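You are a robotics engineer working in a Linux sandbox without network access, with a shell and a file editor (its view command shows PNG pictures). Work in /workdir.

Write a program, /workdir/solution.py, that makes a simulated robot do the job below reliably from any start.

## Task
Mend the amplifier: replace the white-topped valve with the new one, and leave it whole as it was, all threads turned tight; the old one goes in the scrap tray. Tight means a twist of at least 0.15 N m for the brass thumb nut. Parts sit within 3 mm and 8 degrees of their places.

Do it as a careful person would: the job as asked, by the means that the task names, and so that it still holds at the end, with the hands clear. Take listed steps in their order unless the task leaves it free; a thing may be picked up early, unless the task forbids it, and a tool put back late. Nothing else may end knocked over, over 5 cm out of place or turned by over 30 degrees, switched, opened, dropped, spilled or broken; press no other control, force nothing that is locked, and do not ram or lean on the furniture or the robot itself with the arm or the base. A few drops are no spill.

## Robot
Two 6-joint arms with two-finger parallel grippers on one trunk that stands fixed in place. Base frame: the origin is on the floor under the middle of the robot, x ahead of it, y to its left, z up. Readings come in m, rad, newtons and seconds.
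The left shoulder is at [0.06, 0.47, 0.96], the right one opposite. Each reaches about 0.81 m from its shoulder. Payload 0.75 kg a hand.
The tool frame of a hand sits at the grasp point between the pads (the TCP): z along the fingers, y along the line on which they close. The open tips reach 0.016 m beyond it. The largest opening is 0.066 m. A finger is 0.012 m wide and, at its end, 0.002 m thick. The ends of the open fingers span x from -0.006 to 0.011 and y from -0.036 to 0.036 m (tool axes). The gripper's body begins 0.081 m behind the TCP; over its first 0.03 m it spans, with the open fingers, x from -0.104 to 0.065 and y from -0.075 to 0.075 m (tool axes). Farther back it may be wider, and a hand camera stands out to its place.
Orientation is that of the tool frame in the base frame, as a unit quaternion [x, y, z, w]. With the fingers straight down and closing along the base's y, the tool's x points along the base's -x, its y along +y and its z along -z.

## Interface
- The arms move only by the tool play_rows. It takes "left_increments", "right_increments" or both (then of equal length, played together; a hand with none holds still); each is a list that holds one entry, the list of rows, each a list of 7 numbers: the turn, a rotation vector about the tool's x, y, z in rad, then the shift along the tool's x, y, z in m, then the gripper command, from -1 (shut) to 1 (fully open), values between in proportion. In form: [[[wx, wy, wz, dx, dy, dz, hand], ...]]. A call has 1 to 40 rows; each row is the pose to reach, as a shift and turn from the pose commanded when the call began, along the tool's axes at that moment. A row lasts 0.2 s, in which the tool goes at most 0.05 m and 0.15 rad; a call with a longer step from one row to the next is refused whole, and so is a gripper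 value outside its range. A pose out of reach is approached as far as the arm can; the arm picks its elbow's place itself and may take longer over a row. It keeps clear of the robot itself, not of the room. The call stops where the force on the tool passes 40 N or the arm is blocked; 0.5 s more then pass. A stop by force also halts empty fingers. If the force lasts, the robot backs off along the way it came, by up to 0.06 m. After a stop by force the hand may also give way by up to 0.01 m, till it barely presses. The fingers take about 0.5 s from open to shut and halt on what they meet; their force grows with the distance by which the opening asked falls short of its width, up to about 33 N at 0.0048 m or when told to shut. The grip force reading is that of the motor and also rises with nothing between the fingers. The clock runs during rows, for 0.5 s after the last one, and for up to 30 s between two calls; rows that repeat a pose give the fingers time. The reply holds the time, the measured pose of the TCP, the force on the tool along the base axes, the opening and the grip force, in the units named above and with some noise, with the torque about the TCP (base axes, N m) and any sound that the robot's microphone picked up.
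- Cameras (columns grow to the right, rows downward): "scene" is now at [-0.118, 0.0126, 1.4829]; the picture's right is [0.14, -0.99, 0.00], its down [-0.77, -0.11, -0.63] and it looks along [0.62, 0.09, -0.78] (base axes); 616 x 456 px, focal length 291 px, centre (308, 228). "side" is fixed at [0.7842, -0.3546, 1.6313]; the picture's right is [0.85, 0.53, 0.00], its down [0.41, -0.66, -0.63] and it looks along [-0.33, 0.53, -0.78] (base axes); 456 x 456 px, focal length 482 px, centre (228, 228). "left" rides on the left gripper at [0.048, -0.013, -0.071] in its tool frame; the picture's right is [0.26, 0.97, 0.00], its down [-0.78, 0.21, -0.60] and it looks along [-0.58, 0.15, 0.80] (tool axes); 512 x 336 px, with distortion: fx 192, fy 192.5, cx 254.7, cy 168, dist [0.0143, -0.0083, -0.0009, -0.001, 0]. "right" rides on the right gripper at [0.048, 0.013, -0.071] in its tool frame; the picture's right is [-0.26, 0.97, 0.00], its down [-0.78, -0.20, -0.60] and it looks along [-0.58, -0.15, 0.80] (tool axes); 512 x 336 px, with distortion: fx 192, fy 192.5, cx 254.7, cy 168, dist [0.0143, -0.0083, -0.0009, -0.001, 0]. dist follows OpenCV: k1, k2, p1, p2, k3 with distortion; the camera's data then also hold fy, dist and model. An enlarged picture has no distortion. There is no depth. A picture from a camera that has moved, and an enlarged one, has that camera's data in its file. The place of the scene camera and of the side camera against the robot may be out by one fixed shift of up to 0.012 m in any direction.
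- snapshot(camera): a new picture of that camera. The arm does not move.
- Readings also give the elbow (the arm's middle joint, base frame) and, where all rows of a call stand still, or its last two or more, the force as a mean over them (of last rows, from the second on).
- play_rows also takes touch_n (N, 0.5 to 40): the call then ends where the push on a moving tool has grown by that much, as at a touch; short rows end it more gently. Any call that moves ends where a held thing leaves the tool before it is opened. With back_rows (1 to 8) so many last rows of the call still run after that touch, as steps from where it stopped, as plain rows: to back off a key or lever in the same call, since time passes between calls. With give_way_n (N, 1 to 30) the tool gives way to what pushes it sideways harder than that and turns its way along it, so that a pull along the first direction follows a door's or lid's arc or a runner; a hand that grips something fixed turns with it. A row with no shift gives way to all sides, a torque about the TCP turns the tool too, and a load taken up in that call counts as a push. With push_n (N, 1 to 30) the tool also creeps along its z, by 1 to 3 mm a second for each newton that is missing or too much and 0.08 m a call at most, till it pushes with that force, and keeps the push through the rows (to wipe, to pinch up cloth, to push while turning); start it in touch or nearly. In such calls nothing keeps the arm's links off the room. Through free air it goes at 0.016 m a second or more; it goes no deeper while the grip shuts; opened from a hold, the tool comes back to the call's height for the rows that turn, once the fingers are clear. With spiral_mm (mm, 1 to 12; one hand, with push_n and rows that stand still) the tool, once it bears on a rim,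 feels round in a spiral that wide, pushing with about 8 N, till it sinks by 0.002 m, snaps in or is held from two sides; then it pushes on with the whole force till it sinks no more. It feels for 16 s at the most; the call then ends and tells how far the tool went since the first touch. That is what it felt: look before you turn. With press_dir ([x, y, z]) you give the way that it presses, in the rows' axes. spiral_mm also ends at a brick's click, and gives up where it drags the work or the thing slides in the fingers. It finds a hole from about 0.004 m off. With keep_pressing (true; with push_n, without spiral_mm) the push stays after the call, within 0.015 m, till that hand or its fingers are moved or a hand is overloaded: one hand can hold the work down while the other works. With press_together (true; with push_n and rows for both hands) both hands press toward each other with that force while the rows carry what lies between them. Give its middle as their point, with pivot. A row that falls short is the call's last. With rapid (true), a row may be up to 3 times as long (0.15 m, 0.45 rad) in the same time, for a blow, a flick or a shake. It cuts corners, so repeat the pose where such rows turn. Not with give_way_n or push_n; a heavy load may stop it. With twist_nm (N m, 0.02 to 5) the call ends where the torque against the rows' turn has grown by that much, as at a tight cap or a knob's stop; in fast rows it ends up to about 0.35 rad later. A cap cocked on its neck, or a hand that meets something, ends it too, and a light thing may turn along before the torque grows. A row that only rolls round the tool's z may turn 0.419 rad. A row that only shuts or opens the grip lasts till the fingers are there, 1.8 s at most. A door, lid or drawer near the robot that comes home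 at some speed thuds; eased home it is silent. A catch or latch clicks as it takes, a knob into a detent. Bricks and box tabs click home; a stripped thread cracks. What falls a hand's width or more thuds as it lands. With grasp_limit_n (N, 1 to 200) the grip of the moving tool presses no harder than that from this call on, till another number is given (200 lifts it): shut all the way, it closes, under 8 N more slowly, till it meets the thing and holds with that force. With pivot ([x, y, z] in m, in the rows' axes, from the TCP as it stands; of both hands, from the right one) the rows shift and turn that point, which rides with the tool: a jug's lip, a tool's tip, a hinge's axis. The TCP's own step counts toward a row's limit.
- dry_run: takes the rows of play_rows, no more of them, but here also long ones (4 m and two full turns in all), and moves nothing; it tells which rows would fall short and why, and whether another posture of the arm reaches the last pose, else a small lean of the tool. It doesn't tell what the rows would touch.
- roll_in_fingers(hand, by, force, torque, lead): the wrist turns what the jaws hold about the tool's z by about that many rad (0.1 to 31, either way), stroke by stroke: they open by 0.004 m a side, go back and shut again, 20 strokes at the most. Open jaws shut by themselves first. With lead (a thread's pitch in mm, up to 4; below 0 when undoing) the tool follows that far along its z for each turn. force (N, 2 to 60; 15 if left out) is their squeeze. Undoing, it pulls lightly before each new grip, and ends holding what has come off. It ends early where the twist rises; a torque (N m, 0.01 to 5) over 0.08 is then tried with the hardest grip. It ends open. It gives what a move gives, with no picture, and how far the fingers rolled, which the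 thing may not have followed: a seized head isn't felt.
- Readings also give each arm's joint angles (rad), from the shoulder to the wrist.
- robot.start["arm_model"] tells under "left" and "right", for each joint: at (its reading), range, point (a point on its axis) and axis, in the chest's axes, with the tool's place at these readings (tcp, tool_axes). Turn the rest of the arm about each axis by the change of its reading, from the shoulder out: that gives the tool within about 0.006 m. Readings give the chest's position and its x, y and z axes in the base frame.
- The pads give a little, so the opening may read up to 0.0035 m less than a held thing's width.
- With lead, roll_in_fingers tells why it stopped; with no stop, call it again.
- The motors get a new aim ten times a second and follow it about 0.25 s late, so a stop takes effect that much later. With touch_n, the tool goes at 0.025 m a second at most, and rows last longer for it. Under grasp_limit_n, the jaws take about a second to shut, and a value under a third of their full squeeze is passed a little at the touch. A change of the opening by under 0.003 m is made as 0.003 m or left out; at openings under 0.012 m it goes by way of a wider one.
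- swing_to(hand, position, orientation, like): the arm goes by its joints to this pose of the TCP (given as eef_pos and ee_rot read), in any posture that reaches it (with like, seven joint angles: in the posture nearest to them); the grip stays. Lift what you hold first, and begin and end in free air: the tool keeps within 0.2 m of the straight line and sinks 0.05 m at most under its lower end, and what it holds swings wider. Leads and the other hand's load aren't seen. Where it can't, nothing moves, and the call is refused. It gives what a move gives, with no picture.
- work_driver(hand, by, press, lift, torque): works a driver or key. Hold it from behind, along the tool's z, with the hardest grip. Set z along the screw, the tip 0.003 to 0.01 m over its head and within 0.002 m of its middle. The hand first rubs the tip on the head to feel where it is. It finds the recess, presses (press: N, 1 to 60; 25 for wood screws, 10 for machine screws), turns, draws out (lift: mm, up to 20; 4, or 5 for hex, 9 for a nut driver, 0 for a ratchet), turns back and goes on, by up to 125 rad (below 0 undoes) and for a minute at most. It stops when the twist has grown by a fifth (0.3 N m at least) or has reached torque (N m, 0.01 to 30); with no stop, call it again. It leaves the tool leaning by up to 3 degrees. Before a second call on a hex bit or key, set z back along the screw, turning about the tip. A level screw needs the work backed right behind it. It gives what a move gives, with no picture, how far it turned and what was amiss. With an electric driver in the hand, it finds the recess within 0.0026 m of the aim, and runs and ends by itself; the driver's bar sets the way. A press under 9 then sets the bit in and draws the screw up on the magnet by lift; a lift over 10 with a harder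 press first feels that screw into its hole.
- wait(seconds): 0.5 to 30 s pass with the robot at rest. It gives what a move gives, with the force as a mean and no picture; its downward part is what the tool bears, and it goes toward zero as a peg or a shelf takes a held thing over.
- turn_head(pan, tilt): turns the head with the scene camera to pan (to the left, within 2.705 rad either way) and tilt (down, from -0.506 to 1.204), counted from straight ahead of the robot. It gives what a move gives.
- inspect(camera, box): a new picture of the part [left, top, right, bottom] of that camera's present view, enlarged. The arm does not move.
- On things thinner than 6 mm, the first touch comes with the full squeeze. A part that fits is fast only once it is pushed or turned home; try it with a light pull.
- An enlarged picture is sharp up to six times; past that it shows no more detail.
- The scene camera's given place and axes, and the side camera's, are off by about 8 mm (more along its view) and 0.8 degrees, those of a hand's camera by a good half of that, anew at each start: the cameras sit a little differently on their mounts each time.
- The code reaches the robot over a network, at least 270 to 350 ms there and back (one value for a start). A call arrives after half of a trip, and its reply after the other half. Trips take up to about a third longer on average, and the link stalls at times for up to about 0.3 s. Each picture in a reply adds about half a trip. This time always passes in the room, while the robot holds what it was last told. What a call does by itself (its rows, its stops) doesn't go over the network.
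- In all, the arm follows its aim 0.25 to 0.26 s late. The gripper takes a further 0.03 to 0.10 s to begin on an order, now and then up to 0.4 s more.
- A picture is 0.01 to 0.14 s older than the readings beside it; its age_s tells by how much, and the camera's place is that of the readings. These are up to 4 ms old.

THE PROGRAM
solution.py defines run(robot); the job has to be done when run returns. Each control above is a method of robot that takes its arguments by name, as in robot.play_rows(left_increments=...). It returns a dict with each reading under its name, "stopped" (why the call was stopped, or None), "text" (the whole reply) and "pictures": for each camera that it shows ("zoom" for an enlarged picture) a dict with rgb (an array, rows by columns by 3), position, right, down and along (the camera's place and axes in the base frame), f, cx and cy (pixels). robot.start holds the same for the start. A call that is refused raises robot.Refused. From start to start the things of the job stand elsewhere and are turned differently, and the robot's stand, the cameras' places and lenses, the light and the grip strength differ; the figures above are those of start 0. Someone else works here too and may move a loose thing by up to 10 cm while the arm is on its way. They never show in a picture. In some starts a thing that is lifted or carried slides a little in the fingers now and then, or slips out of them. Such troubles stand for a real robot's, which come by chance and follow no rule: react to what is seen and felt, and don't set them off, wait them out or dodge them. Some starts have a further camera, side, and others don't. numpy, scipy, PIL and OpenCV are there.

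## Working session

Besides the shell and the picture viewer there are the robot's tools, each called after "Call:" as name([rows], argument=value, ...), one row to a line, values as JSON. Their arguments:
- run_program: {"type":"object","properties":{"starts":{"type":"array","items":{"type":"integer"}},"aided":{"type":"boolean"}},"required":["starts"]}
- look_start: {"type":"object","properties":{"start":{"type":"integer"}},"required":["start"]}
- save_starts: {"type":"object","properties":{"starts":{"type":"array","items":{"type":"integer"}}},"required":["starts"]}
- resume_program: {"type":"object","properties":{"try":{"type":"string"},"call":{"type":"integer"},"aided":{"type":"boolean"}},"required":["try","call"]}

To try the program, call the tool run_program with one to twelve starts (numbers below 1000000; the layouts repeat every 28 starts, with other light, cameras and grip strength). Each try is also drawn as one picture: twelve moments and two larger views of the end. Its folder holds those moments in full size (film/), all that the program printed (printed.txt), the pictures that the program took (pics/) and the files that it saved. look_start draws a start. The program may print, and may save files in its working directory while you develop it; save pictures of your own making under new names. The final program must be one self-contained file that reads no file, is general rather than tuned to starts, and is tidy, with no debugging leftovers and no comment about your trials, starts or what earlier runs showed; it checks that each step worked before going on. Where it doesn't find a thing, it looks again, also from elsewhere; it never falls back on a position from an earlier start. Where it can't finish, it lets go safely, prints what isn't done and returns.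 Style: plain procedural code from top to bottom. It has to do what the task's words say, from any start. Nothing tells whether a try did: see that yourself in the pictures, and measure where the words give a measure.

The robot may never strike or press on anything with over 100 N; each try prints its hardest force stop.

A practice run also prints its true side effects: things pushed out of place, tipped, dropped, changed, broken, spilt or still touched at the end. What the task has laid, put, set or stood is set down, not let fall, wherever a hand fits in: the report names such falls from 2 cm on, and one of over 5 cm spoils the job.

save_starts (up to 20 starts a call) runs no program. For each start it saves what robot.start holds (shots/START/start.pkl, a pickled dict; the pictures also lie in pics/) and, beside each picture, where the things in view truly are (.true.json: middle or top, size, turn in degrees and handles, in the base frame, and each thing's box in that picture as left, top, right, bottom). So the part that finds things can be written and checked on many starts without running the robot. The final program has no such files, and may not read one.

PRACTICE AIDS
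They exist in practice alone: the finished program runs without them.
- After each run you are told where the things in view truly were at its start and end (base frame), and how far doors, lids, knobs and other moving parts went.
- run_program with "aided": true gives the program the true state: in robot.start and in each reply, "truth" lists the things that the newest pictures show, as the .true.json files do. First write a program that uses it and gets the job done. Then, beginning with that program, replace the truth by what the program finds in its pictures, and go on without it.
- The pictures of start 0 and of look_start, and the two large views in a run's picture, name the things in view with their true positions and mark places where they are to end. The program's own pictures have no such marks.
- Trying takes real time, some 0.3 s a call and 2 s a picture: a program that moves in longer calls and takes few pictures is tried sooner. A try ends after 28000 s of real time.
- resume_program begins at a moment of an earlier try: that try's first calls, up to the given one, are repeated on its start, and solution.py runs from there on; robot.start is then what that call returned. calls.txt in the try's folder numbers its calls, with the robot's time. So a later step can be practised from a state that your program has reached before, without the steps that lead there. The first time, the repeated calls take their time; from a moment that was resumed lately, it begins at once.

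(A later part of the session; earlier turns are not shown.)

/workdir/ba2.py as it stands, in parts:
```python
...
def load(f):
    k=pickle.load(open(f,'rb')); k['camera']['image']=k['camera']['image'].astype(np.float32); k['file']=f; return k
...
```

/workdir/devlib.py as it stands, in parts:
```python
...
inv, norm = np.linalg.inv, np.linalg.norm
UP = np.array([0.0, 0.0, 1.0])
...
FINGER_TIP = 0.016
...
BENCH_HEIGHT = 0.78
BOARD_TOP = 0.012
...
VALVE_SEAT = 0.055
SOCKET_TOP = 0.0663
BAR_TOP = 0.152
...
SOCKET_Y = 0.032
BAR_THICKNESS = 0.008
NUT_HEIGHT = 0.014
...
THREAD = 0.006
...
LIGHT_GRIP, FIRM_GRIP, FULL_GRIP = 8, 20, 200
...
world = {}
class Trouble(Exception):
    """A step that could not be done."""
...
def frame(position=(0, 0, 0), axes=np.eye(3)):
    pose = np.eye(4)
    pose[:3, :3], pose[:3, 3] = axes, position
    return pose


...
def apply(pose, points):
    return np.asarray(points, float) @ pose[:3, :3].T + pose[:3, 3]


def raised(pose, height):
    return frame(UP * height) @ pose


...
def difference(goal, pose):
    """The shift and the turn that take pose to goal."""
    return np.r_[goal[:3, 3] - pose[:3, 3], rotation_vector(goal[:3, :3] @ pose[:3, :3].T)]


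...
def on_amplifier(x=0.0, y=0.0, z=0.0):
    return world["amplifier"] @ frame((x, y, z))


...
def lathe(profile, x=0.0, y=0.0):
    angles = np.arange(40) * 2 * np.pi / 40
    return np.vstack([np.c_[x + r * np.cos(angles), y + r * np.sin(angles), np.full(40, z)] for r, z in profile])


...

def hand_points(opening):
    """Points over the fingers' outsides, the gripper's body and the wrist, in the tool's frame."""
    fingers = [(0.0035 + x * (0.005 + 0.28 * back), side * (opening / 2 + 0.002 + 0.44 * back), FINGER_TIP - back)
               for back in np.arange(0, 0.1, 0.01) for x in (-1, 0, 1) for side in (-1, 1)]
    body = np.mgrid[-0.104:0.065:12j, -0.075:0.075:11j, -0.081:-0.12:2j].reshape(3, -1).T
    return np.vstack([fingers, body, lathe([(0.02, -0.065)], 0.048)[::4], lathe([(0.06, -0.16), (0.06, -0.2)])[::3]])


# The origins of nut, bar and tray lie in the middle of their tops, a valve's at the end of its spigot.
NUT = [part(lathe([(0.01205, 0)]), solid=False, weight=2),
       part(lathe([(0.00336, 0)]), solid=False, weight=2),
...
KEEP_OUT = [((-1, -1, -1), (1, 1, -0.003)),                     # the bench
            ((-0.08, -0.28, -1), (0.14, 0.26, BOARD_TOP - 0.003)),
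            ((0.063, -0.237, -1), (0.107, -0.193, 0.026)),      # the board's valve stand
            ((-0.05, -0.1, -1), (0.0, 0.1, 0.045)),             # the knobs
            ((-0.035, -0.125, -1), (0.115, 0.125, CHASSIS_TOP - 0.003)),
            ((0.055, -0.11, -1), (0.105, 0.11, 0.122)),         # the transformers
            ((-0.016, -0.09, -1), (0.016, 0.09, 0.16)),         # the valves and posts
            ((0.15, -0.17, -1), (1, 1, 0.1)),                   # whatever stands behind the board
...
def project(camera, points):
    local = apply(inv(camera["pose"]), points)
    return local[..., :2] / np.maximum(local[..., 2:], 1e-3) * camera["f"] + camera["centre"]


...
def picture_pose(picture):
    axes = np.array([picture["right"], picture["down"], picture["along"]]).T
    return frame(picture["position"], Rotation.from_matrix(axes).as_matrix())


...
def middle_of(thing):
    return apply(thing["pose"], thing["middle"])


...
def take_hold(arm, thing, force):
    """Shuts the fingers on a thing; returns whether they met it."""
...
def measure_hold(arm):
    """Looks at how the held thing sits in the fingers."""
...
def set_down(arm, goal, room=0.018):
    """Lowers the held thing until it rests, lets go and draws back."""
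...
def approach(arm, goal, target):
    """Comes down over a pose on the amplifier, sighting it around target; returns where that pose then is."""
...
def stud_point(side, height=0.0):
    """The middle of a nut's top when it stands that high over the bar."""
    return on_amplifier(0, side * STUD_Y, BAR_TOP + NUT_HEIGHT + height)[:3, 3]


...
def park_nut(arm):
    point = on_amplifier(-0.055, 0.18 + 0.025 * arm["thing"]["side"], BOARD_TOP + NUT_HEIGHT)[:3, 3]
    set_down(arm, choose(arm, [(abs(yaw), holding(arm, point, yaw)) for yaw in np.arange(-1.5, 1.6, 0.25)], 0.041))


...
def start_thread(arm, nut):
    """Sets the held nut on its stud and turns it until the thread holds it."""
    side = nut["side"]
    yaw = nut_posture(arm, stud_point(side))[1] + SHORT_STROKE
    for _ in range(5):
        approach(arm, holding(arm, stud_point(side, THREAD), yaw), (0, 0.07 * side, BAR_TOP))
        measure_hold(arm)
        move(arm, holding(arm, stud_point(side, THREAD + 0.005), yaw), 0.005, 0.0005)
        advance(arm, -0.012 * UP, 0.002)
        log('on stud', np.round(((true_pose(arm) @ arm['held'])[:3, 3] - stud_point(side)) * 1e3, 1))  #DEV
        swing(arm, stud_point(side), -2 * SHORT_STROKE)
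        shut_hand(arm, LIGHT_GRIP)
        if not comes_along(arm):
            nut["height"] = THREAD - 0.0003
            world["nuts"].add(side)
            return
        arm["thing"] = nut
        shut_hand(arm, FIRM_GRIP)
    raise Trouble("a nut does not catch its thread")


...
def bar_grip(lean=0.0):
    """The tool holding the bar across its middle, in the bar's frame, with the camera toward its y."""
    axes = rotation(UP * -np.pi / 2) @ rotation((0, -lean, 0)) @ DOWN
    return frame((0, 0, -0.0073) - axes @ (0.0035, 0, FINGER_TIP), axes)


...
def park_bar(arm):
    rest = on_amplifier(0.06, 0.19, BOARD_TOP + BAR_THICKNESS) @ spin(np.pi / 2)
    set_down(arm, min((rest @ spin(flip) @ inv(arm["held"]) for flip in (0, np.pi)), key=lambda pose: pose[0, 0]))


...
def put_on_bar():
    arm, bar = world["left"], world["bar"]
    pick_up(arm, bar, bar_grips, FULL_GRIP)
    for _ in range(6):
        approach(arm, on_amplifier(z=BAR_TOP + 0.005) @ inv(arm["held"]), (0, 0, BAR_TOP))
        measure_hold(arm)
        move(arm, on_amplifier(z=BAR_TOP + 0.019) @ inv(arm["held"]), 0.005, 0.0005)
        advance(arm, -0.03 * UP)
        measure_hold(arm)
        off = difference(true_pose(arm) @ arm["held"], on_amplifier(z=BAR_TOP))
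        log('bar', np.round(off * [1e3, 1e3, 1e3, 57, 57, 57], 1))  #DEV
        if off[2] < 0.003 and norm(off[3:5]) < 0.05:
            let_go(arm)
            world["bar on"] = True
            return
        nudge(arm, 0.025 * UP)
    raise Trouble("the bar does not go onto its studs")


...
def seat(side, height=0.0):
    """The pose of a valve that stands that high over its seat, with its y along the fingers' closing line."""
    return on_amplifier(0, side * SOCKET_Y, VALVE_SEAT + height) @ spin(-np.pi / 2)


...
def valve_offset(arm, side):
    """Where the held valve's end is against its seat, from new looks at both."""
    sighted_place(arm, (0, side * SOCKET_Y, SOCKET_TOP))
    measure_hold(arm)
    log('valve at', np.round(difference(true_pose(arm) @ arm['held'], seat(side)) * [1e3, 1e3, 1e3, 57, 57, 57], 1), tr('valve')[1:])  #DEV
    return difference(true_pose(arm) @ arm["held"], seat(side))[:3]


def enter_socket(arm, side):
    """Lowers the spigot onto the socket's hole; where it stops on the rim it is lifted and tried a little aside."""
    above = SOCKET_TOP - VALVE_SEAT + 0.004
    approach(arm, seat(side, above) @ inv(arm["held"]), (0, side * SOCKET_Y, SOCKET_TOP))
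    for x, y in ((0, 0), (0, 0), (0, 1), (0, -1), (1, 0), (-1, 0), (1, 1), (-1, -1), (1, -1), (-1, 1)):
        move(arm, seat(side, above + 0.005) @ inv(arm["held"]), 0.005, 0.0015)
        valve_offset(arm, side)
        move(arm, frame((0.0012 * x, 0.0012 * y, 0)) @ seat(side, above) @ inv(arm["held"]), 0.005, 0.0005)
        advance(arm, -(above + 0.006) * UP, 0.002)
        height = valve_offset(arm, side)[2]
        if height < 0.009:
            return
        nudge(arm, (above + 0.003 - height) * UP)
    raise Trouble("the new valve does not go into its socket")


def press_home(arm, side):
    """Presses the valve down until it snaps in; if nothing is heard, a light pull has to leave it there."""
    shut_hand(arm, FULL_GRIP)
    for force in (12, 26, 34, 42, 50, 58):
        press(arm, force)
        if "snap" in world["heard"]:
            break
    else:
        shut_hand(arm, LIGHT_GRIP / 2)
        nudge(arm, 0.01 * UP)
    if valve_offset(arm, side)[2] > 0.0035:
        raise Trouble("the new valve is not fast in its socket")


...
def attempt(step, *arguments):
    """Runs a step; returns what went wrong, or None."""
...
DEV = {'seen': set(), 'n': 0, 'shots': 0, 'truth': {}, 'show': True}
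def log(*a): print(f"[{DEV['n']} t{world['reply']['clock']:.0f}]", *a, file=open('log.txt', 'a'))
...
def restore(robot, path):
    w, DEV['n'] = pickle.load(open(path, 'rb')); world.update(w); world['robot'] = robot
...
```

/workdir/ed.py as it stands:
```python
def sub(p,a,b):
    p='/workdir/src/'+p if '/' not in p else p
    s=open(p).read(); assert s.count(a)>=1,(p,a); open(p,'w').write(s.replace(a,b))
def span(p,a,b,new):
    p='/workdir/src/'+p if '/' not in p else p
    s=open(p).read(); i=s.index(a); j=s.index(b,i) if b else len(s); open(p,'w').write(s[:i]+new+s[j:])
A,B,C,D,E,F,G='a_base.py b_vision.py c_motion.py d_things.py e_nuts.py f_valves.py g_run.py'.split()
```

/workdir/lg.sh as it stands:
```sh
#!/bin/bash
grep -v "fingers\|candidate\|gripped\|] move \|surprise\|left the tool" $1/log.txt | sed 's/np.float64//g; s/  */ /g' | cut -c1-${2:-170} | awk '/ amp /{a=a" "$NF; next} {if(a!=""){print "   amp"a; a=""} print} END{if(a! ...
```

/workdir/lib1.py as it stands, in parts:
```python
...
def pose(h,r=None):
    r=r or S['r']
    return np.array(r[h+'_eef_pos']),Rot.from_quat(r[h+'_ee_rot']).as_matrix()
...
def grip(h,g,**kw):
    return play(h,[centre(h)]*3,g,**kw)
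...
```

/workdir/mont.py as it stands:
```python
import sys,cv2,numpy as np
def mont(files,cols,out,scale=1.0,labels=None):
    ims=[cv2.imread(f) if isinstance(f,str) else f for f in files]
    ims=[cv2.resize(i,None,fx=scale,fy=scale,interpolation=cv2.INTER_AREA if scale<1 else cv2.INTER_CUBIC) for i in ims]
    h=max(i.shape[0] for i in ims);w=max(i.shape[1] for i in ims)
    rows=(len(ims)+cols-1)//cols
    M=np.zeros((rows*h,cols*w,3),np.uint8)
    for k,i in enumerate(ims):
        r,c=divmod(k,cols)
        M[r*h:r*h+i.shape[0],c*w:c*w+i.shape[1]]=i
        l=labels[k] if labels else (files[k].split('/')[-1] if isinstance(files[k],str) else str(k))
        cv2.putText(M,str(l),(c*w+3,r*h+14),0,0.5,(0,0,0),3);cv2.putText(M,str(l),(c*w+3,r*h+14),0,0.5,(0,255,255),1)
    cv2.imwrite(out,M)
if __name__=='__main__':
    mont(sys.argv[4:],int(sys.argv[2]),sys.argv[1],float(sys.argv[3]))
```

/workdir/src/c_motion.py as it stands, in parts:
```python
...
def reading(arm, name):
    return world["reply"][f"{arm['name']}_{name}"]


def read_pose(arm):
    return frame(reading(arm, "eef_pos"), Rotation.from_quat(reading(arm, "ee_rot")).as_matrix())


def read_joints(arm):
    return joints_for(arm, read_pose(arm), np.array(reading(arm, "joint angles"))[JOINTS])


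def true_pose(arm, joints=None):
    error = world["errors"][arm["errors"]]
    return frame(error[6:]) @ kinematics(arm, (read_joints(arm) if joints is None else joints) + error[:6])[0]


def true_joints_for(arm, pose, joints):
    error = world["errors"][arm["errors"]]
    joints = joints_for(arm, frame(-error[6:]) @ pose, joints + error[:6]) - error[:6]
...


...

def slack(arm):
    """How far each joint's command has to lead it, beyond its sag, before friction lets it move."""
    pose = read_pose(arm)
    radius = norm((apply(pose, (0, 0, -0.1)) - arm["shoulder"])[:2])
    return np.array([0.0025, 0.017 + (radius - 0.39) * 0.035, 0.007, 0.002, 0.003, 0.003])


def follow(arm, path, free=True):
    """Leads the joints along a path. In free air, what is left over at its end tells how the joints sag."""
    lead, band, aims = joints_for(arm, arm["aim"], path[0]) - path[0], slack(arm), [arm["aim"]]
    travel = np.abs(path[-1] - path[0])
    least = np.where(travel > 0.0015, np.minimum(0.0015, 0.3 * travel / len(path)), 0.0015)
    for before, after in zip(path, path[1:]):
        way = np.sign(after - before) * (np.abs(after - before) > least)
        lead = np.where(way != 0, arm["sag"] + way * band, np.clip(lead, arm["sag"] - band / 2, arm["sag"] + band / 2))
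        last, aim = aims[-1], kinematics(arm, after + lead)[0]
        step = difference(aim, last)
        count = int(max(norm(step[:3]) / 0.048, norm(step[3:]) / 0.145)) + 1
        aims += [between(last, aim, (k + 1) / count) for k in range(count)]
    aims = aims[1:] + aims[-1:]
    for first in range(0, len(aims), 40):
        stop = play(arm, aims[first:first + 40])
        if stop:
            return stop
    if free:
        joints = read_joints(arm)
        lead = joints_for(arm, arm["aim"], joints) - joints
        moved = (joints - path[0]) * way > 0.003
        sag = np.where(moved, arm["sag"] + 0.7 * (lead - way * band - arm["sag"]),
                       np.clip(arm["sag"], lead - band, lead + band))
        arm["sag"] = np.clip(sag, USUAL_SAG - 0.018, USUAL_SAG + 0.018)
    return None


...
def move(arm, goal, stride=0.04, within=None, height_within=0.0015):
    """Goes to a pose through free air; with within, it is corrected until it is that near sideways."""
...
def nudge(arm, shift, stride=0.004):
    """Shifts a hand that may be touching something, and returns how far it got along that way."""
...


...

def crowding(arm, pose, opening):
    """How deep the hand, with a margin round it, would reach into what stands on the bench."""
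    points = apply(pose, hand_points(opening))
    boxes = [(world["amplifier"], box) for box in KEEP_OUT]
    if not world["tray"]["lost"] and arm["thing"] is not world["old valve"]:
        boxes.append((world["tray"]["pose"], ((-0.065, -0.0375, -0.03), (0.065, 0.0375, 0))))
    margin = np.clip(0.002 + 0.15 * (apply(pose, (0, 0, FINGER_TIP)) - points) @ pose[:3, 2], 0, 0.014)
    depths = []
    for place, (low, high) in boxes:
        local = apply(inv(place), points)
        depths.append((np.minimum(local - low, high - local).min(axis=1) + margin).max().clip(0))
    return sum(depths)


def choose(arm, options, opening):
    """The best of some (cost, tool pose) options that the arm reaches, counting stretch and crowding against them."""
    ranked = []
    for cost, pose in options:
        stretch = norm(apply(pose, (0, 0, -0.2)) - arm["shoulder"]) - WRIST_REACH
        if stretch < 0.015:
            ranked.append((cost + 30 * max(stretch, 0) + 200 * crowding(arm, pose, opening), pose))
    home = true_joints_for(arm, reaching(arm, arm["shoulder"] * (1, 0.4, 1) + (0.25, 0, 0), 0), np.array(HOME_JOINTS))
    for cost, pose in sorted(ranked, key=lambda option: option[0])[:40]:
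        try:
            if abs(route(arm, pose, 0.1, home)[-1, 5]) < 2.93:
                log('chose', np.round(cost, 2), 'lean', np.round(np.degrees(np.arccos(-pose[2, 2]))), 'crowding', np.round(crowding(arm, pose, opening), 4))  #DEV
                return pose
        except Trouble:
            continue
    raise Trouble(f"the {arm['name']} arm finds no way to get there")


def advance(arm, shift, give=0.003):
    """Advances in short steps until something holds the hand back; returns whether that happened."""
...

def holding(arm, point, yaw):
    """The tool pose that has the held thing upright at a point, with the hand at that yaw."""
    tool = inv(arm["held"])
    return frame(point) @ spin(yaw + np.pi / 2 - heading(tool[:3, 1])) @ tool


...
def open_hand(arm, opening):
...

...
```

```bash
cd /workdir && python3 - <<'EOF'
import json,glob,numpy as np
rows={}
for s in range(28):
    things={}
    for f in glob.glob(f'shots/{s}/**/*.true.json',recursive=True):
        d=json.load(open(f)); d=d if isinstance(d,list) else d.get('things',d)
        for t in d: things.setdefault((t['name'],tuple(t.get('centre',t.get('top',[0,0,0])))),t)
    bar=[t for (n,_),t in things.items() if n=='retainer bar']
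    if not bar: continue
    B=np.array(bar[0]['centre'])
    for (n,c),t in things.items():
        r=np.array(c)-B
        if r[1]>0.13 and r[0]<0.3: rows.setdefault(n,[]).append((s,np.round(r[:2],3).tolist(),round(c[2]-.78,3),t.get('size'),t.get('yaw')))
for n,v in rows.items():
    print(n,len(v)); 
    for r in v[:28 if 'leaf' in n else 2]: print('   ',r)
EOF
```

```text
amplifier leaflet 1
    (9, [0.055, 0.49], 0.133, [0.42, 0.193, 0.265], -90.0)
wax tin 1
    (9, [0.02, 0.92], 0.008, [0.072, 0.072, 0.017], -90.0)
cross-head screwdriver 1
    (9, [0.245, 0.702], 0.01, [0.021, 0.021, 0.152], -97.0)
truss rod wrench 1
    (22, [0.221, 0.339], 0.02, [0.016, 0.016, 0.054], -8.0)
```

View /workdir/runs/034_start22/film/07_145s.png

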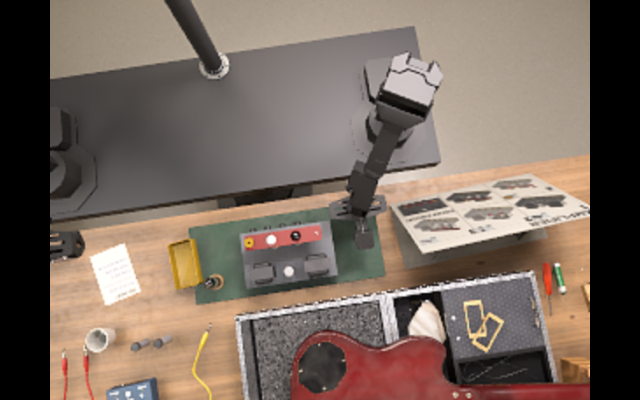

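```bash
cd /workdir && cat > t24.py <<'EOF'
from devlib import *
import pickle,sys
out=[]
for s in (0,3,7):
    st=pickle.load(open(f'shots/{s}/start.pkl','rb'))
    for cam in ('side','scene'):
        if cam not in st['pictures']: continue
        p=st['pictures'][cam]; c={'pose':picture_pose(p),'f':p['f'],'centre':np.array([p['cx'],p['cy']])}
        T=frame(st['left_eef_pos'],Rotation.from_quat(st['left_ee_rot']).as_matrix())
        u,v=project(c,apply(T,(0,0,-0.08))); h=int(p['f']*0.15/norm(apply(T,(0,0,-.08))-c['pose'][:3,3])); k=420/(2*h)
        M=np.array([[k,0,-(u-h)*k],[0,k,-(v-h)*k]]); im=cv2.warpAffine((255*(p['rgb'][...,::-1]/255)**.55).astype(np.uint8),M,(420,420),flags=cv2.INTER_CUBIC)
        for xs,ys,col in (((-.104,.065),(-.075,.075),(0,0,255)),((-.03,.03),(-.075,.075),(0,255,0)),((-.104,.065),(-.035,.035),(0,255,0))):
            for z in (-.081,):
                q=project(c,apply(T,[(xs[0],ys[0],z),(xs[1],ys[0],z),(xs[1],ys[1],z),(xs[0],ys[1],z)]))
                cv2.polylines(im,[np.round((q-(u-h,v-h))*k).astype(np.int32)],True,col,1)
        out.append(im)
while len(out)%3: out.append(out[0]*0)
cv2.imwrite('v/a.png',np.vstack([np.hstack(out[i:i+3]) for i in range(0,len(out),3)]))
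EOF
python3 t24.py
```

```text
(no output)
```

View /workdir/v/a.png

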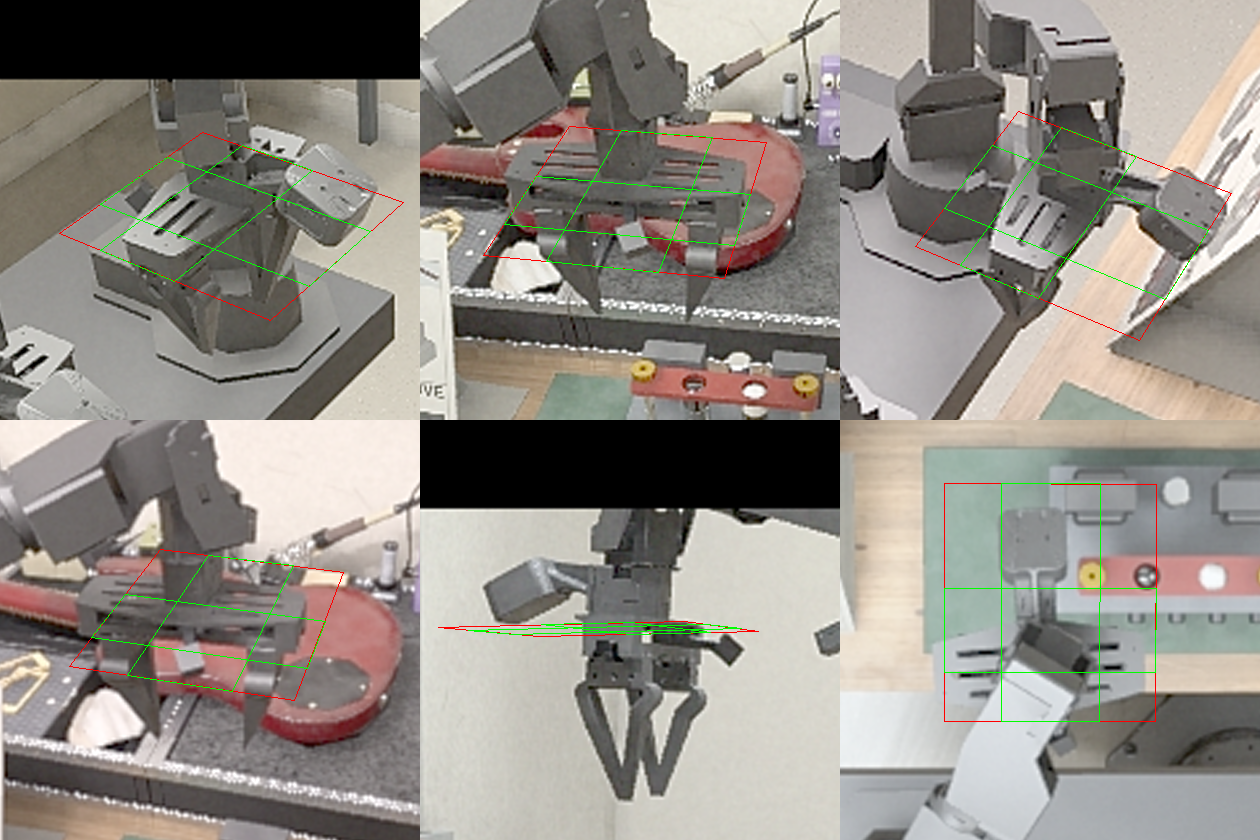

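```bash
cd /workdir && grep -n "advance(" src/*.py && grep -n "move \|lags\|chose" runs/034_start2/log.txt | sed -n '/33[0-9] t/,/36[0-9] t7[5-9]/p' | cut -c1-150 | head -12; cat e11.py | head -30
```

```text
src/c_motion.py:237:def advance(arm, shift, give=0.003):
src/d_things.py:177:        if advance(arm, (grip - true_pose(arm))[:3, 3]):
src/d_things.py:179:            advance(arm, (grip - true_pose(arm))[:3, 3])
src/d_things.py:195:    if not advance(arm, -0.024 * UP):
src/e_nuts.py:139:        advance(arm, -0.012 * UP, 0.002)
src/e_nuts.py:235:        advance(arm, -0.03 * UP)
src/f_valves.py:195:        advance(arm, -(above + 0.006) * UP, 0.002)
src/g_run.py:46:        advance(arm, (BENCH_HEIGHT - true_pose(arm)[2, 3]) * UP)
145:[332 t685] chose 0.0 lean 26.0 crowding 0.0
147:[335 t697] chose 3.36 lean 35.0 crowding 0.0062
149:[343 t718] move 2 [-0.9 -0.2 -0.7 -1.   2.3  1.8]
151:[351 t728] move 5 [  0.2   0.4   0.5   7.3 -11.6  -3. ]
152:[356 t735]    lags -0.5 0.2 1.3 2.1 3.7 [-27.5, -15.8, 8.3]
153:[361 t741]    lags 2.2 3.0 3.7 5.1 [27.8, 14.8, -4.1]
158:[372 t768] move 2 [ 0.6  0.5 -0.2 -1.   3.   7.6]
160:[374 t770] move 0 [-0.3  0.   1.9 -7.3 -4.8 -2.1]
162:[376 t772] move 0 [ 0.   0.4  1.2  1.1 -1.3 -4.3]
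164:[378 t777] move 0 [-0.1 -0.4  0.4  1.3 -0.7  4.6]
172:[393 t803] move 3 [ 0.1  0.3 -0.3 -2.2 -4.9 -0.5]
177:[396 t806] move 0 [ 0.2  0.2  0.4 -3.4 -1.7 -6.2]
STIFF = np.array([100, 220, 220, 30, 40, 10.])
def run(robot):
    restore(robot, '/workdir/runs/028_start0/cp_fit_the_new_valve.pkl')
    arm, side, valve = world['left'], world['side'], world['new valve']
    def look(tag):
        p = inv(world['amplifier']) @ true_pose(arm)
        state(arm, tag); c = photograph(arm, seat(side, .03)[:3, 3])
        log('   truth', [(t.get('centre'), t.get('tilt'), t.get('yaw')) for t in DEV['last'] if 'valve' == t['name']][1:], 'z', np.round(p[:3, 2], 3))
    def press(n=9):
        q = read_joints(arm); J = kinematics(arm, q)[1]
        for F in (15, 25, 32, 40, 48):
            aim = kinematics(arm, q + arm['sag'] + J[:3].T @ (-UP * F) / STIFF)[0]
            stop = play(arm, [between(arm['aim'], aim, s) for s in (.5, 1, 1)]); heard = 'heard' in world['reply']['text']
            if heard: log({k: v for k, v in world['reply'].items() if k not in ('pictures', 'truth') and not k.startswith(('left', 'right', 'chest'))})
            look(f'push {F}')
            if heard: break
        play(arm, [between(arm['aim'], relaxed_aim(arm), s) for s in (.3, .6, 1, 1)])
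    sighted_place(arm, (0, side * SOCKET_Y, SOCKET_TOP))
    move(arm, seat(side, 0.012) @ top_grip(), 0.01, 0.002)
    move(arm, seat(side, 0.002) @ top_grip(), 0.01, 0.001)
    valve['pose'] = seat(side, 0.002)
    take_hold(arm, valve, FULL_GRIP)
    world['valves'].discard(side)
    held0 = arm['held']
    nudge(arm, 0.03 * UP)
    measure_hold(arm)
    move(arm, seat(side, 0.12) @ inv(arm['held']))
    for yaw in (0, 0.7, 1.5, 2.3, 1.0, -0.7, -1.4):
        for back, h in ((0.035, 0.115), (0.07, 0.115)):
            move(arm, within_reach(arm, seat(side, h) @ spin(yaw) @ frame((back, 0, 0)) @ inv(arm['held'])))
```

```bash
cd /workdir && python3 - <<'EOF'
from ed import *
span(A,'def hand_points(opening):','# The origins of nut','''def hand_points(opening):
    """Points over the fingers' outsides, their rail, the block and camera beside it and the wrist, in the tool's frame."""
    fingers = [(0.0035 + x * (0.005 + 0.28 * back), side * (opening / 2 + 0.002 + 0.44 * back), FINGER_TIP - back)
               for back in np.arange(0, 0.09, 0.01) for x in (-1, 0, 1) for side in (-1, 1)]
    rail = np.mgrid[-0.032:0.032:5j, -0.075:0.075:11j, -0.072:-0.11:2j].reshape(3, -1).T
    block = np.mgrid[-0.104:-0.04:5j, -0.025:0.025:4j, -0.081:-0.12:2j].reshape(3, -1).T
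    return np.vstack([fingers, rail, block, lathe([(0.018, -0.06)], 0.048)[::4], lathe([(0.06, -0.16), (0.06, -0.2)])[::3]])


''')
sub(A,'''((-0.016, -0.09, -1), (0.016, 0.09, 0.16)),         # the valves and posts''','''((-0.019, -0.098, -1), (0.019, 0.098, 0.16)),       # the valves, posts and bar''')
span(C,'def slack(arm):','def follow(','''def stretch_of(arm):
    """How far out from the shoulder the hand is."""
    return norm((apply(read_pose(arm), (0, 0, -0.1)) - arm["shoulder"])[:2])


def slack(arm):
    """How far each joint's command has to lead it, beyond its sag, before friction lets it move."""
    return np.array([0.0025, 0.017 + (stretch_of(arm) - 0.39) * 0.035, 0.007, 0.002, 0.003, 0.003])


''')
span(C,'def crowding(','def choose(','''def crowding(arm, pose, opening):
    """How deep the hand, with a margin round it, would reach into what stands or lies on the bench."""
    points, boxes = apply(pose, hand_points(opening)), [(world["amplifier"], box) for box in KEEP_OUT]
    for thing in (world["tray"], world["bar"], *world["nut"].values()):
        if not thing["lost"] and thing is not arm["thing"] and norm(middle_of(thing) - pose[:3, 3]) > thing["near"]:
            corners = np.vstack([piece["points"] for piece in thing["model"]])
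            boxes.append((thing["pose"], (corners.min(axis=0), corners.max(axis=0))))
    margin = np.clip(0.002 + 0.15 * (apply(pose, (0, 0, FINGER_TIP)) - points) @ pose[:3, 2], 0, 0.014)
    depths = []
    for place, (low, high) in boxes:
        local = apply(inv(place), points)
        depths.append((np.minimum(local - low, high - local).min(axis=1) + margin).max().clip(0))
    return sum(depths)


''')
sub(C,'norm(middle_of(thing) - pose[:3, 3]) > thing["near"]','norm((middle_of(thing) - pose[:3, 3])[:2]) > 0.025')
span(C,'def advance(','def holding(','''def advance(arm, goal, way=-UP):
    """Creeps toward a pose along the line through it, until something holds the hand back; returns whether that happened."""
    distance, give = difference(goal, true_pose(arm))[:3] @ way, 0.011 * stretch_of(arm)
    joints, trim, least = read_joints(arm), np.zeros(3), 0.002
    for left in np.linspace(distance, 0, max(int(distance / 0.0025), 0) + 2)[1:]:
        station = frame(-left * way) @ goal
        before, joints = joints, true_joints_for(arm, frame(trim) @ station, joints)
        stop = follow(arm, [before, joints], free=False)
        error = difference(station, true_pose(arm))[:3]
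        lag = error @ way
        trim, least = np.clip(trim + 0.5 * (error - lag * way), -0.004, 0.004), min(least, lag)
        DEV.setdefault('lags', []).append('%.1f(%.1f,%.1f)' % (lag * 1e3, *((error - lag * way)[:2] * 1e3)))  #DEV
        if stop or lag > least + give:
            log('   lags', *DEV.pop('lags'), reading(arm, 'force'))  #DEV
            return True
    log('   lags (no touch)', *DEV.pop('lags'))  #DEV
    return False


''')
sub(D,'''        if advance(arm, (grip - true_pose(arm))[:3, 3]):
            open_hand(arm, thing["width"] + 0.008)
            advance(arm, (grip - true_pose(arm))[:3, 3])
''','''        if advance(arm, grip, grip[:3, 2]):
            open_hand(arm, thing["width"] + 0.008)
            advance(arm, grip, grip[:3, 2])
''')
sub(D,'if not advance(arm, -0.024 * UP):','if not advance(arm, raised(goal, -0.02)):')
sub(E,'advance(arm, -0.012 * UP, 0.002)','advance(arm, holding(arm, stud_point(side, THREAD - 0.008), yaw))')
sub(E,'move(arm, holding(arm, stud_point(side, THREAD + 0.005), yaw), 0.005, 0.0005)','move(arm, holding(arm, stud_point(side, THREAD + 0.009), yaw), 0.005, 0.0008)')
sub(E,'advance(arm, -0.03 * UP)','advance(arm, on_amplifier(z=BAR_TOP - 0.008) @ inv(arm["held"]))')
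sub(E,'move(arm, on_amplifier(z=BAR_TOP + 0.019) @ inv(arm["held"]), 0.005, 0.0005)','move(arm, on_amplifier(z=BAR_TOP + 0.024) @ inv(arm["held"]), 0.005, 0.0008)')
sub(G,'advance(arm, (BENCH_HEIGHT - true_pose(arm)[2, 3]) * UP)','advance(arm, raised(true_pose(arm), BENCH_HEIGHT - true_pose(arm)[2, 3]))')
span(F,'def enter_socket(','def press_home(','''def enter_socket(arm, side):
    """Lowers the spigot onto the socket's hole; where it stops on the rim it is lifted and tried a little aside."""
    above = SOCKET_TOP - VALVE_SEAT + 0.01
    approach(arm, seat(side, above - 0.005) @ inv(arm["held"]), (0, side * SOCKET_Y, SOCKET_TOP))
    for x, y in ((0, 0), (0, 0), (0, 1), (0, -1), (1, 0), (-1, 0), (1, 1), (-1, -1), (1, -1), (-1, 1)):
        move(arm, seat(side, above) @ inv(arm["held"]), 0.005, 0.001)
        valve_offset(arm, side)
        advance(arm, frame((0.0012 * x, 0.0012 * y, -0.006)) @ seat(side) @ inv(arm["held"]))
        height = valve_offset(arm, side)[2]
        if height < 0.009:
            return
        nudge(arm, (above - height) * UP)
    raise Trouble("the new valve does not go into its socket")


''')
sub(E,'''    point = on_amplifier(-0.055, 0.18 + 0.025 * arm["thing"]["side"], BOARD_TOP + NUT_HEIGHT)[:3, 3]
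    set_down(arm, choose(arm, [(abs(yaw), holding(arm, point, yaw)) for yaw in np.arange(-1.5, 1.6, 0.25)], 0.041))''','''    point = on_amplifier(-0.061, 0.192 + 0.022 * arm["thing"]["side"], BOARD_TOP + NUT_HEIGHT)[:3, 3]
    set_down(arm, choose(arm, [(abs(yaw), holding(arm, point, yaw)) for yaw in np.arange(-1.5, 1.6, 0.25)], 0.035), 0.012)''')
sub(E,'on_amplifier(0.06, 0.19, BOARD_TOP + BAR_THICKNESS)','on_amplifier(0.062, 0.197, BOARD_TOP + BAR_THICKNESS)')
sub(E,'''            world["bar on"] = True
''','''            world["bar on"] = True
''')
EOF
cat > e12.py <<'EOF'
def run(robot):
    restore(robot, '/workdir/runs/034_start2/cp_fit_the_new_valve.pkl')
    arm, bar = world['left'], world['bar']
    for k in range(5):
        attempt(put_on_bar)
        if k == 4: break
        open_hand(arm, 0.056)
        move(arm, approach(arm, on_amplifier(z=BAR_TOP) @ bar_grip(), (0, 0, BAR_TOP)), 0.01, 0.001, 0.001)
        bar.update(pose=on_amplifier(z=BAR_TOP), lost=False)
        take_hold(arm, bar, FULL_GRIP); nudge(arm, 0.025 * UP); world["bar on"] = False; measure_hold(arm)
EOF
grep CHECKPOINT runs/034_start2/log.txt; python3 build.py e12.py
```

```text
[6 t7] CHECKPOINT calibrate_the_cameras
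[14 t23] CHECKPOINT find_the_amplifier
[75 t153] CHECKPOINT take_off_the_left_nut
[244 t531] CHECKPOINT take_off_the_right_nut
[254 t547] CHECKPOINT barheld
[265 t566] CHECKPOINT take_off_the_bar
[293 t613] CHECKPOINT pulled
[311 t652] CHECKPOINT oldright
[327 t678] CHECKPOINT scrap_the_old_valve
[364 t745] CHECKPOINT newright
[383 t787] CHECKPOINT newleft
[427 t844] CHECKPOINT fit_the_new_valve
[620 t1088] CHECKPOINT put_on_the_bar
[652 t1138] CHECKPOINT started-1
[754 t1389] CHECKPOINT rundown-1
[817 t1492] CHECKPOINT put_on_the_right_nut
[849 t1541] CHECKPOINT started1
[880 t1619] CHECKPOINT rundown1
[925 t1692] CHECKPOINT put_on_the_left_nut
[939 t1708] CHECKPOINT check_the_whole
```

Call:
resume_program(try="034_start2", call=427, aided=true)

```text
start 2: the program ran to its end; ended at 961 s after 75 calls; force stops 1, the hardest at 40 N; side effects: none; picture: runs/035_start2/film.png
truly, at the start (base frame, m): retainer bar middle [0.48, 0.14, 0.928], turned -90.0 degrees; valve middle [0.48, 0.172, 0.882], turned -90.0 degrees; valve middle [0.664, -0.116, 0.795], turned 33.0 degrees; brass thumb nut middle [0.48, 0.225, 0.939], turned -90.0 degrees; brass thumb nut middle [0.48, 0.055, 0.939], turned -90.0 degrees; white-topped valve middle [0.48, 0.108, 0.882], turned -90.0 degrees; scrap top [0.45, -0.07, 0.796], turned -90.0 degrees; scrap tray middle [0.45, -0.07, 0.807], turned -90.0 degrees; amplifier chassis middle [0.514, 0.14, 0.865], turned -90.0 degrees; service work board middle [0.51, 0.13, 0.793], turned -90.0 degrees
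truly, at the end (base frame, m): retainer bar middle [0.454, 0.297, 0.796], turned -7.0 degrees; valve middle [0.48, 0.172, 0.882], turned -90.0 degrees; valve middle [0.48, 0.108, 0.882], turned -11.0 degrees; brass thumb nut middle [0.427, 0.345, 0.799], turned -158.0 degrees; brass thumb nut middle [0.425, 0.298, 0.802], turned -110.0 degrees; white-topped valve middle [0.456, -0.067, 0.811], turned -2.0 degrees; scrap top [0.45, -0.07, 0.796], turned -90.0 degrees; amplifier chassis middle [0.514, 0.14, 0.865], turned -90.0 degrees; service work board middle [0.51, 0.13, 0.793], turned -90.0 degrees; scrap tray middle [0.45, -0.07, 0.807], turned -90.0 degrees; cavity cover middle [0.803, 0.19, 0.932], turned -90.0 degrees; job sheet middle [0.5, -0.365, 0.781], its own corners [[0.416, -0.332, 0.78], [0.441, -0.434, 0.781], [0.584, -0.398, 0.78], [0.559, -0.296, 0.78]], 100% lying open; yellow guitar plug middle [0.71, -0.123, 0.787], turned 58.0 degrees; truss rod wrench middle [0.701, 0.479, 0.8], turned -8.0 degrees
truly, parts that move: case carrying handle turns from 0 (shut) to 90 (open) degrees: 0 at the start, 0 to 0 on the way, 0 at the end
crash
```

```bash
cd /workdir; cat runs/035_start2/log.txt | grep -v "fingers\|surprise" | sed 's/np.float64//g; s/  */ /g' | cut -c1-240
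```

```text
[427 t844] chose 3.12 lean 11.0 crowding 0.0146
[428 t846] SAID left None :: stops so far: 1, the hardest at 40 N
[432 t853] sight bar 1.0 [ 0.3 1. 0.8 0.2 -0.2 0.5]
[436 t859] move 3 [ 0.6 0.1 0.5 0.4 -7.2 -4.1]
[437 t859] sight bar 1.0 [ 0. 0.1 -0.3 0.1 -0. -0. ]
[438 t861] move 0 [ 0. 0.5 -0.2 4.5 0.4 -3.6]
[443 t867] lags (no touch) 0.9(-2.0,0.1) 1.2(-2.1,-0.0) 1.0(-0.7,-0.2) 1.5(-0.7,0.0) 1.6(-0.4,-0.0)
[444 t869] took bar 0.0368
[446 t871] hold bar 0.99 [-0.6 0.3 -0.3 -0. -0.2 0.2] at [ 2.8 -0.2 10.4] [-0.207 0.002 -0.978]
[449 t877] amp 0.96
[451 t879] amp 0.95
[452 t879] hold bar 0.94 [0.8 0. 3.8 0.3 0.2 0.1] at [ 3.5 -0.1 14.2] [-0.21 0.007 -0.978]
[453 t881] move 0 [ 0. -0.3 -0.7 -0.8 -0.3 2.5]
[466 t898] lags -1.1(-0.3,-0.1) -0.0(-0.1,0.1) 0.6(-0.2,0.2) 0.5(0.1,0.2) 1.6(0.4,0.1) -0.5(0.4,0.2) -0.8(0.5,0.2) -1.2(0.2,-0.0) -1.6(0.5,0.1) -1.3(0.2,-0.1) -0.0(-0.1,0.2) 2.4(-0.1,0.2) 4.6(-0.2,0.2) [6.5, -3.1, 12.0]
[467 t898] hold bar 0.97 [-0.1 -0. 0. -0.1 0.4 0. ] at [ 3.5 -0.1 14.2] [-0.216 0.005 -0.976]
[467 t898] bar [ 0.2 -0.3 -1. 0.3 -0.1 -0. ]
[472 t904] amp 0.97
[474 t906] amp 0.96
[477 t912] move 2 [-0.6 0.5 0.6 0.7 1.3 -2.3]
[478 t913] took bar 0.0368
[480 t916] hold bar 0.94 [ 0.8 -0.6 0.2 -0.6 0.2 0.1] at [ 4.8 -0.2 8.3] [-0.004 -0.013 -1. ]
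[482 t918] amp 0.93
[484 t920] amp 0.64
[485 t920] amp 0.65
[488 t926] candidate 0.25 [ 0.4268 -0.0312 0.932 ]
[488 t926] candidate 0.22 [0.4308 0.0548 0.932 ]
[488 t926] spot amp 0.51
[488 t926] spot amp 0.42
[488 t926] candidate 0.43 [0.4788 0.1408 0.842 ]
[488 t926] candidate 0.32 [0.4688 0.2448 0.842 ]
[488 t926] spot amp 0.7
[488 t926] spot amp 0.37
[490 t932] candidate 0.26 [0.342 0.216 0.932]
[490 t932] candidate 0.25 [0.344 0.138 0.932]
[490 t932] spot amp 0.38
[490 t932] spot amp 0.38
[490 t932] candidate 0.36 [ 0.42 -0.102 0.842]
[490 t932] candidate 0.31 [0.418 0.242 0.842]
[490 t932] spot amp 0.61
[490 t932] spot amp 0.48
[492 t939] candidate 0.23 [ 0.428 -0.028 0.932]
[492 t939] candidate 0.22 [0.43 0.072 0.932]
[492 t939] spot amp 0.53
[492 t939] spot amp 0.4
[492 t939] candidate 0.39 [0.48 0.14 0.842]
[492 t939] candidate 0.35 [0.436 0.024 0.842]
[492 t939] spot amp 0.74
[492 t939] spot amp 0.52
[492 t939] TROUBLE put_on_bar the amplifier was not where it had been
[493 t946] SAID left None :: heard: thud | stops so far: 1, the hardest at 40 N
[495 t949] amp 0.96
[497 t951] amp 0.93
[500 t956] move 2 [0.5 0.4 0. 0.6 1.1 5.3]
[501 t958] took bar 0.0
[502 t961] CRASH Traceback (most recent call last):
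 File "solution.py", line 1726, in run
 try: _run(Counted(robot))
 ~~~~^^^^^^^^^^^^^^^^
 File "solution.py", line 1721, in run
 take_hold(arm, bar, FULL_GRIP); nudge(arm, 0.025 * UP); world["bar on"] = False; measure_hold(arm)
 ~~~~~~~~~~~~^^^^^
 File "solution.py", line 1010, in measure_hold
 camera = close_up(arm, thing, true_pose(arm) @ arm["held"])
 File "solution.py", line 907, in close_up
 middle = apply(pose, thing["middle"])
 ~~~~~^^^^^^^^^^
TypeError: 'NoneType' object is not subscriptable
```

```bash
cd /workdir && ls runs/035_start2/f048[0-8]*; python3 mont.py v/a.png 3 0.55 runs/035_start2/f0480* runs/035_start2/f0482* runs/035_start2/f0484* runs/035_start2/f0485* $(ls runs/035_start2/f0488* | sed -n 3p) runs/035_start2/f0451*
```

```text
runs/035_start2/f0480_010.jpg
runs/035_start2/f0482_011.jpg
runs/035_start2/f0484_012.jpg
runs/035_start2/f0485_013.jpg
runs/035_start2/f0488_014.jpg
runs/035_start2/f0488_015.jpg
runs/035_start2/f0488_016.jpg
runs/035_start2/f0488_017.jpg
```

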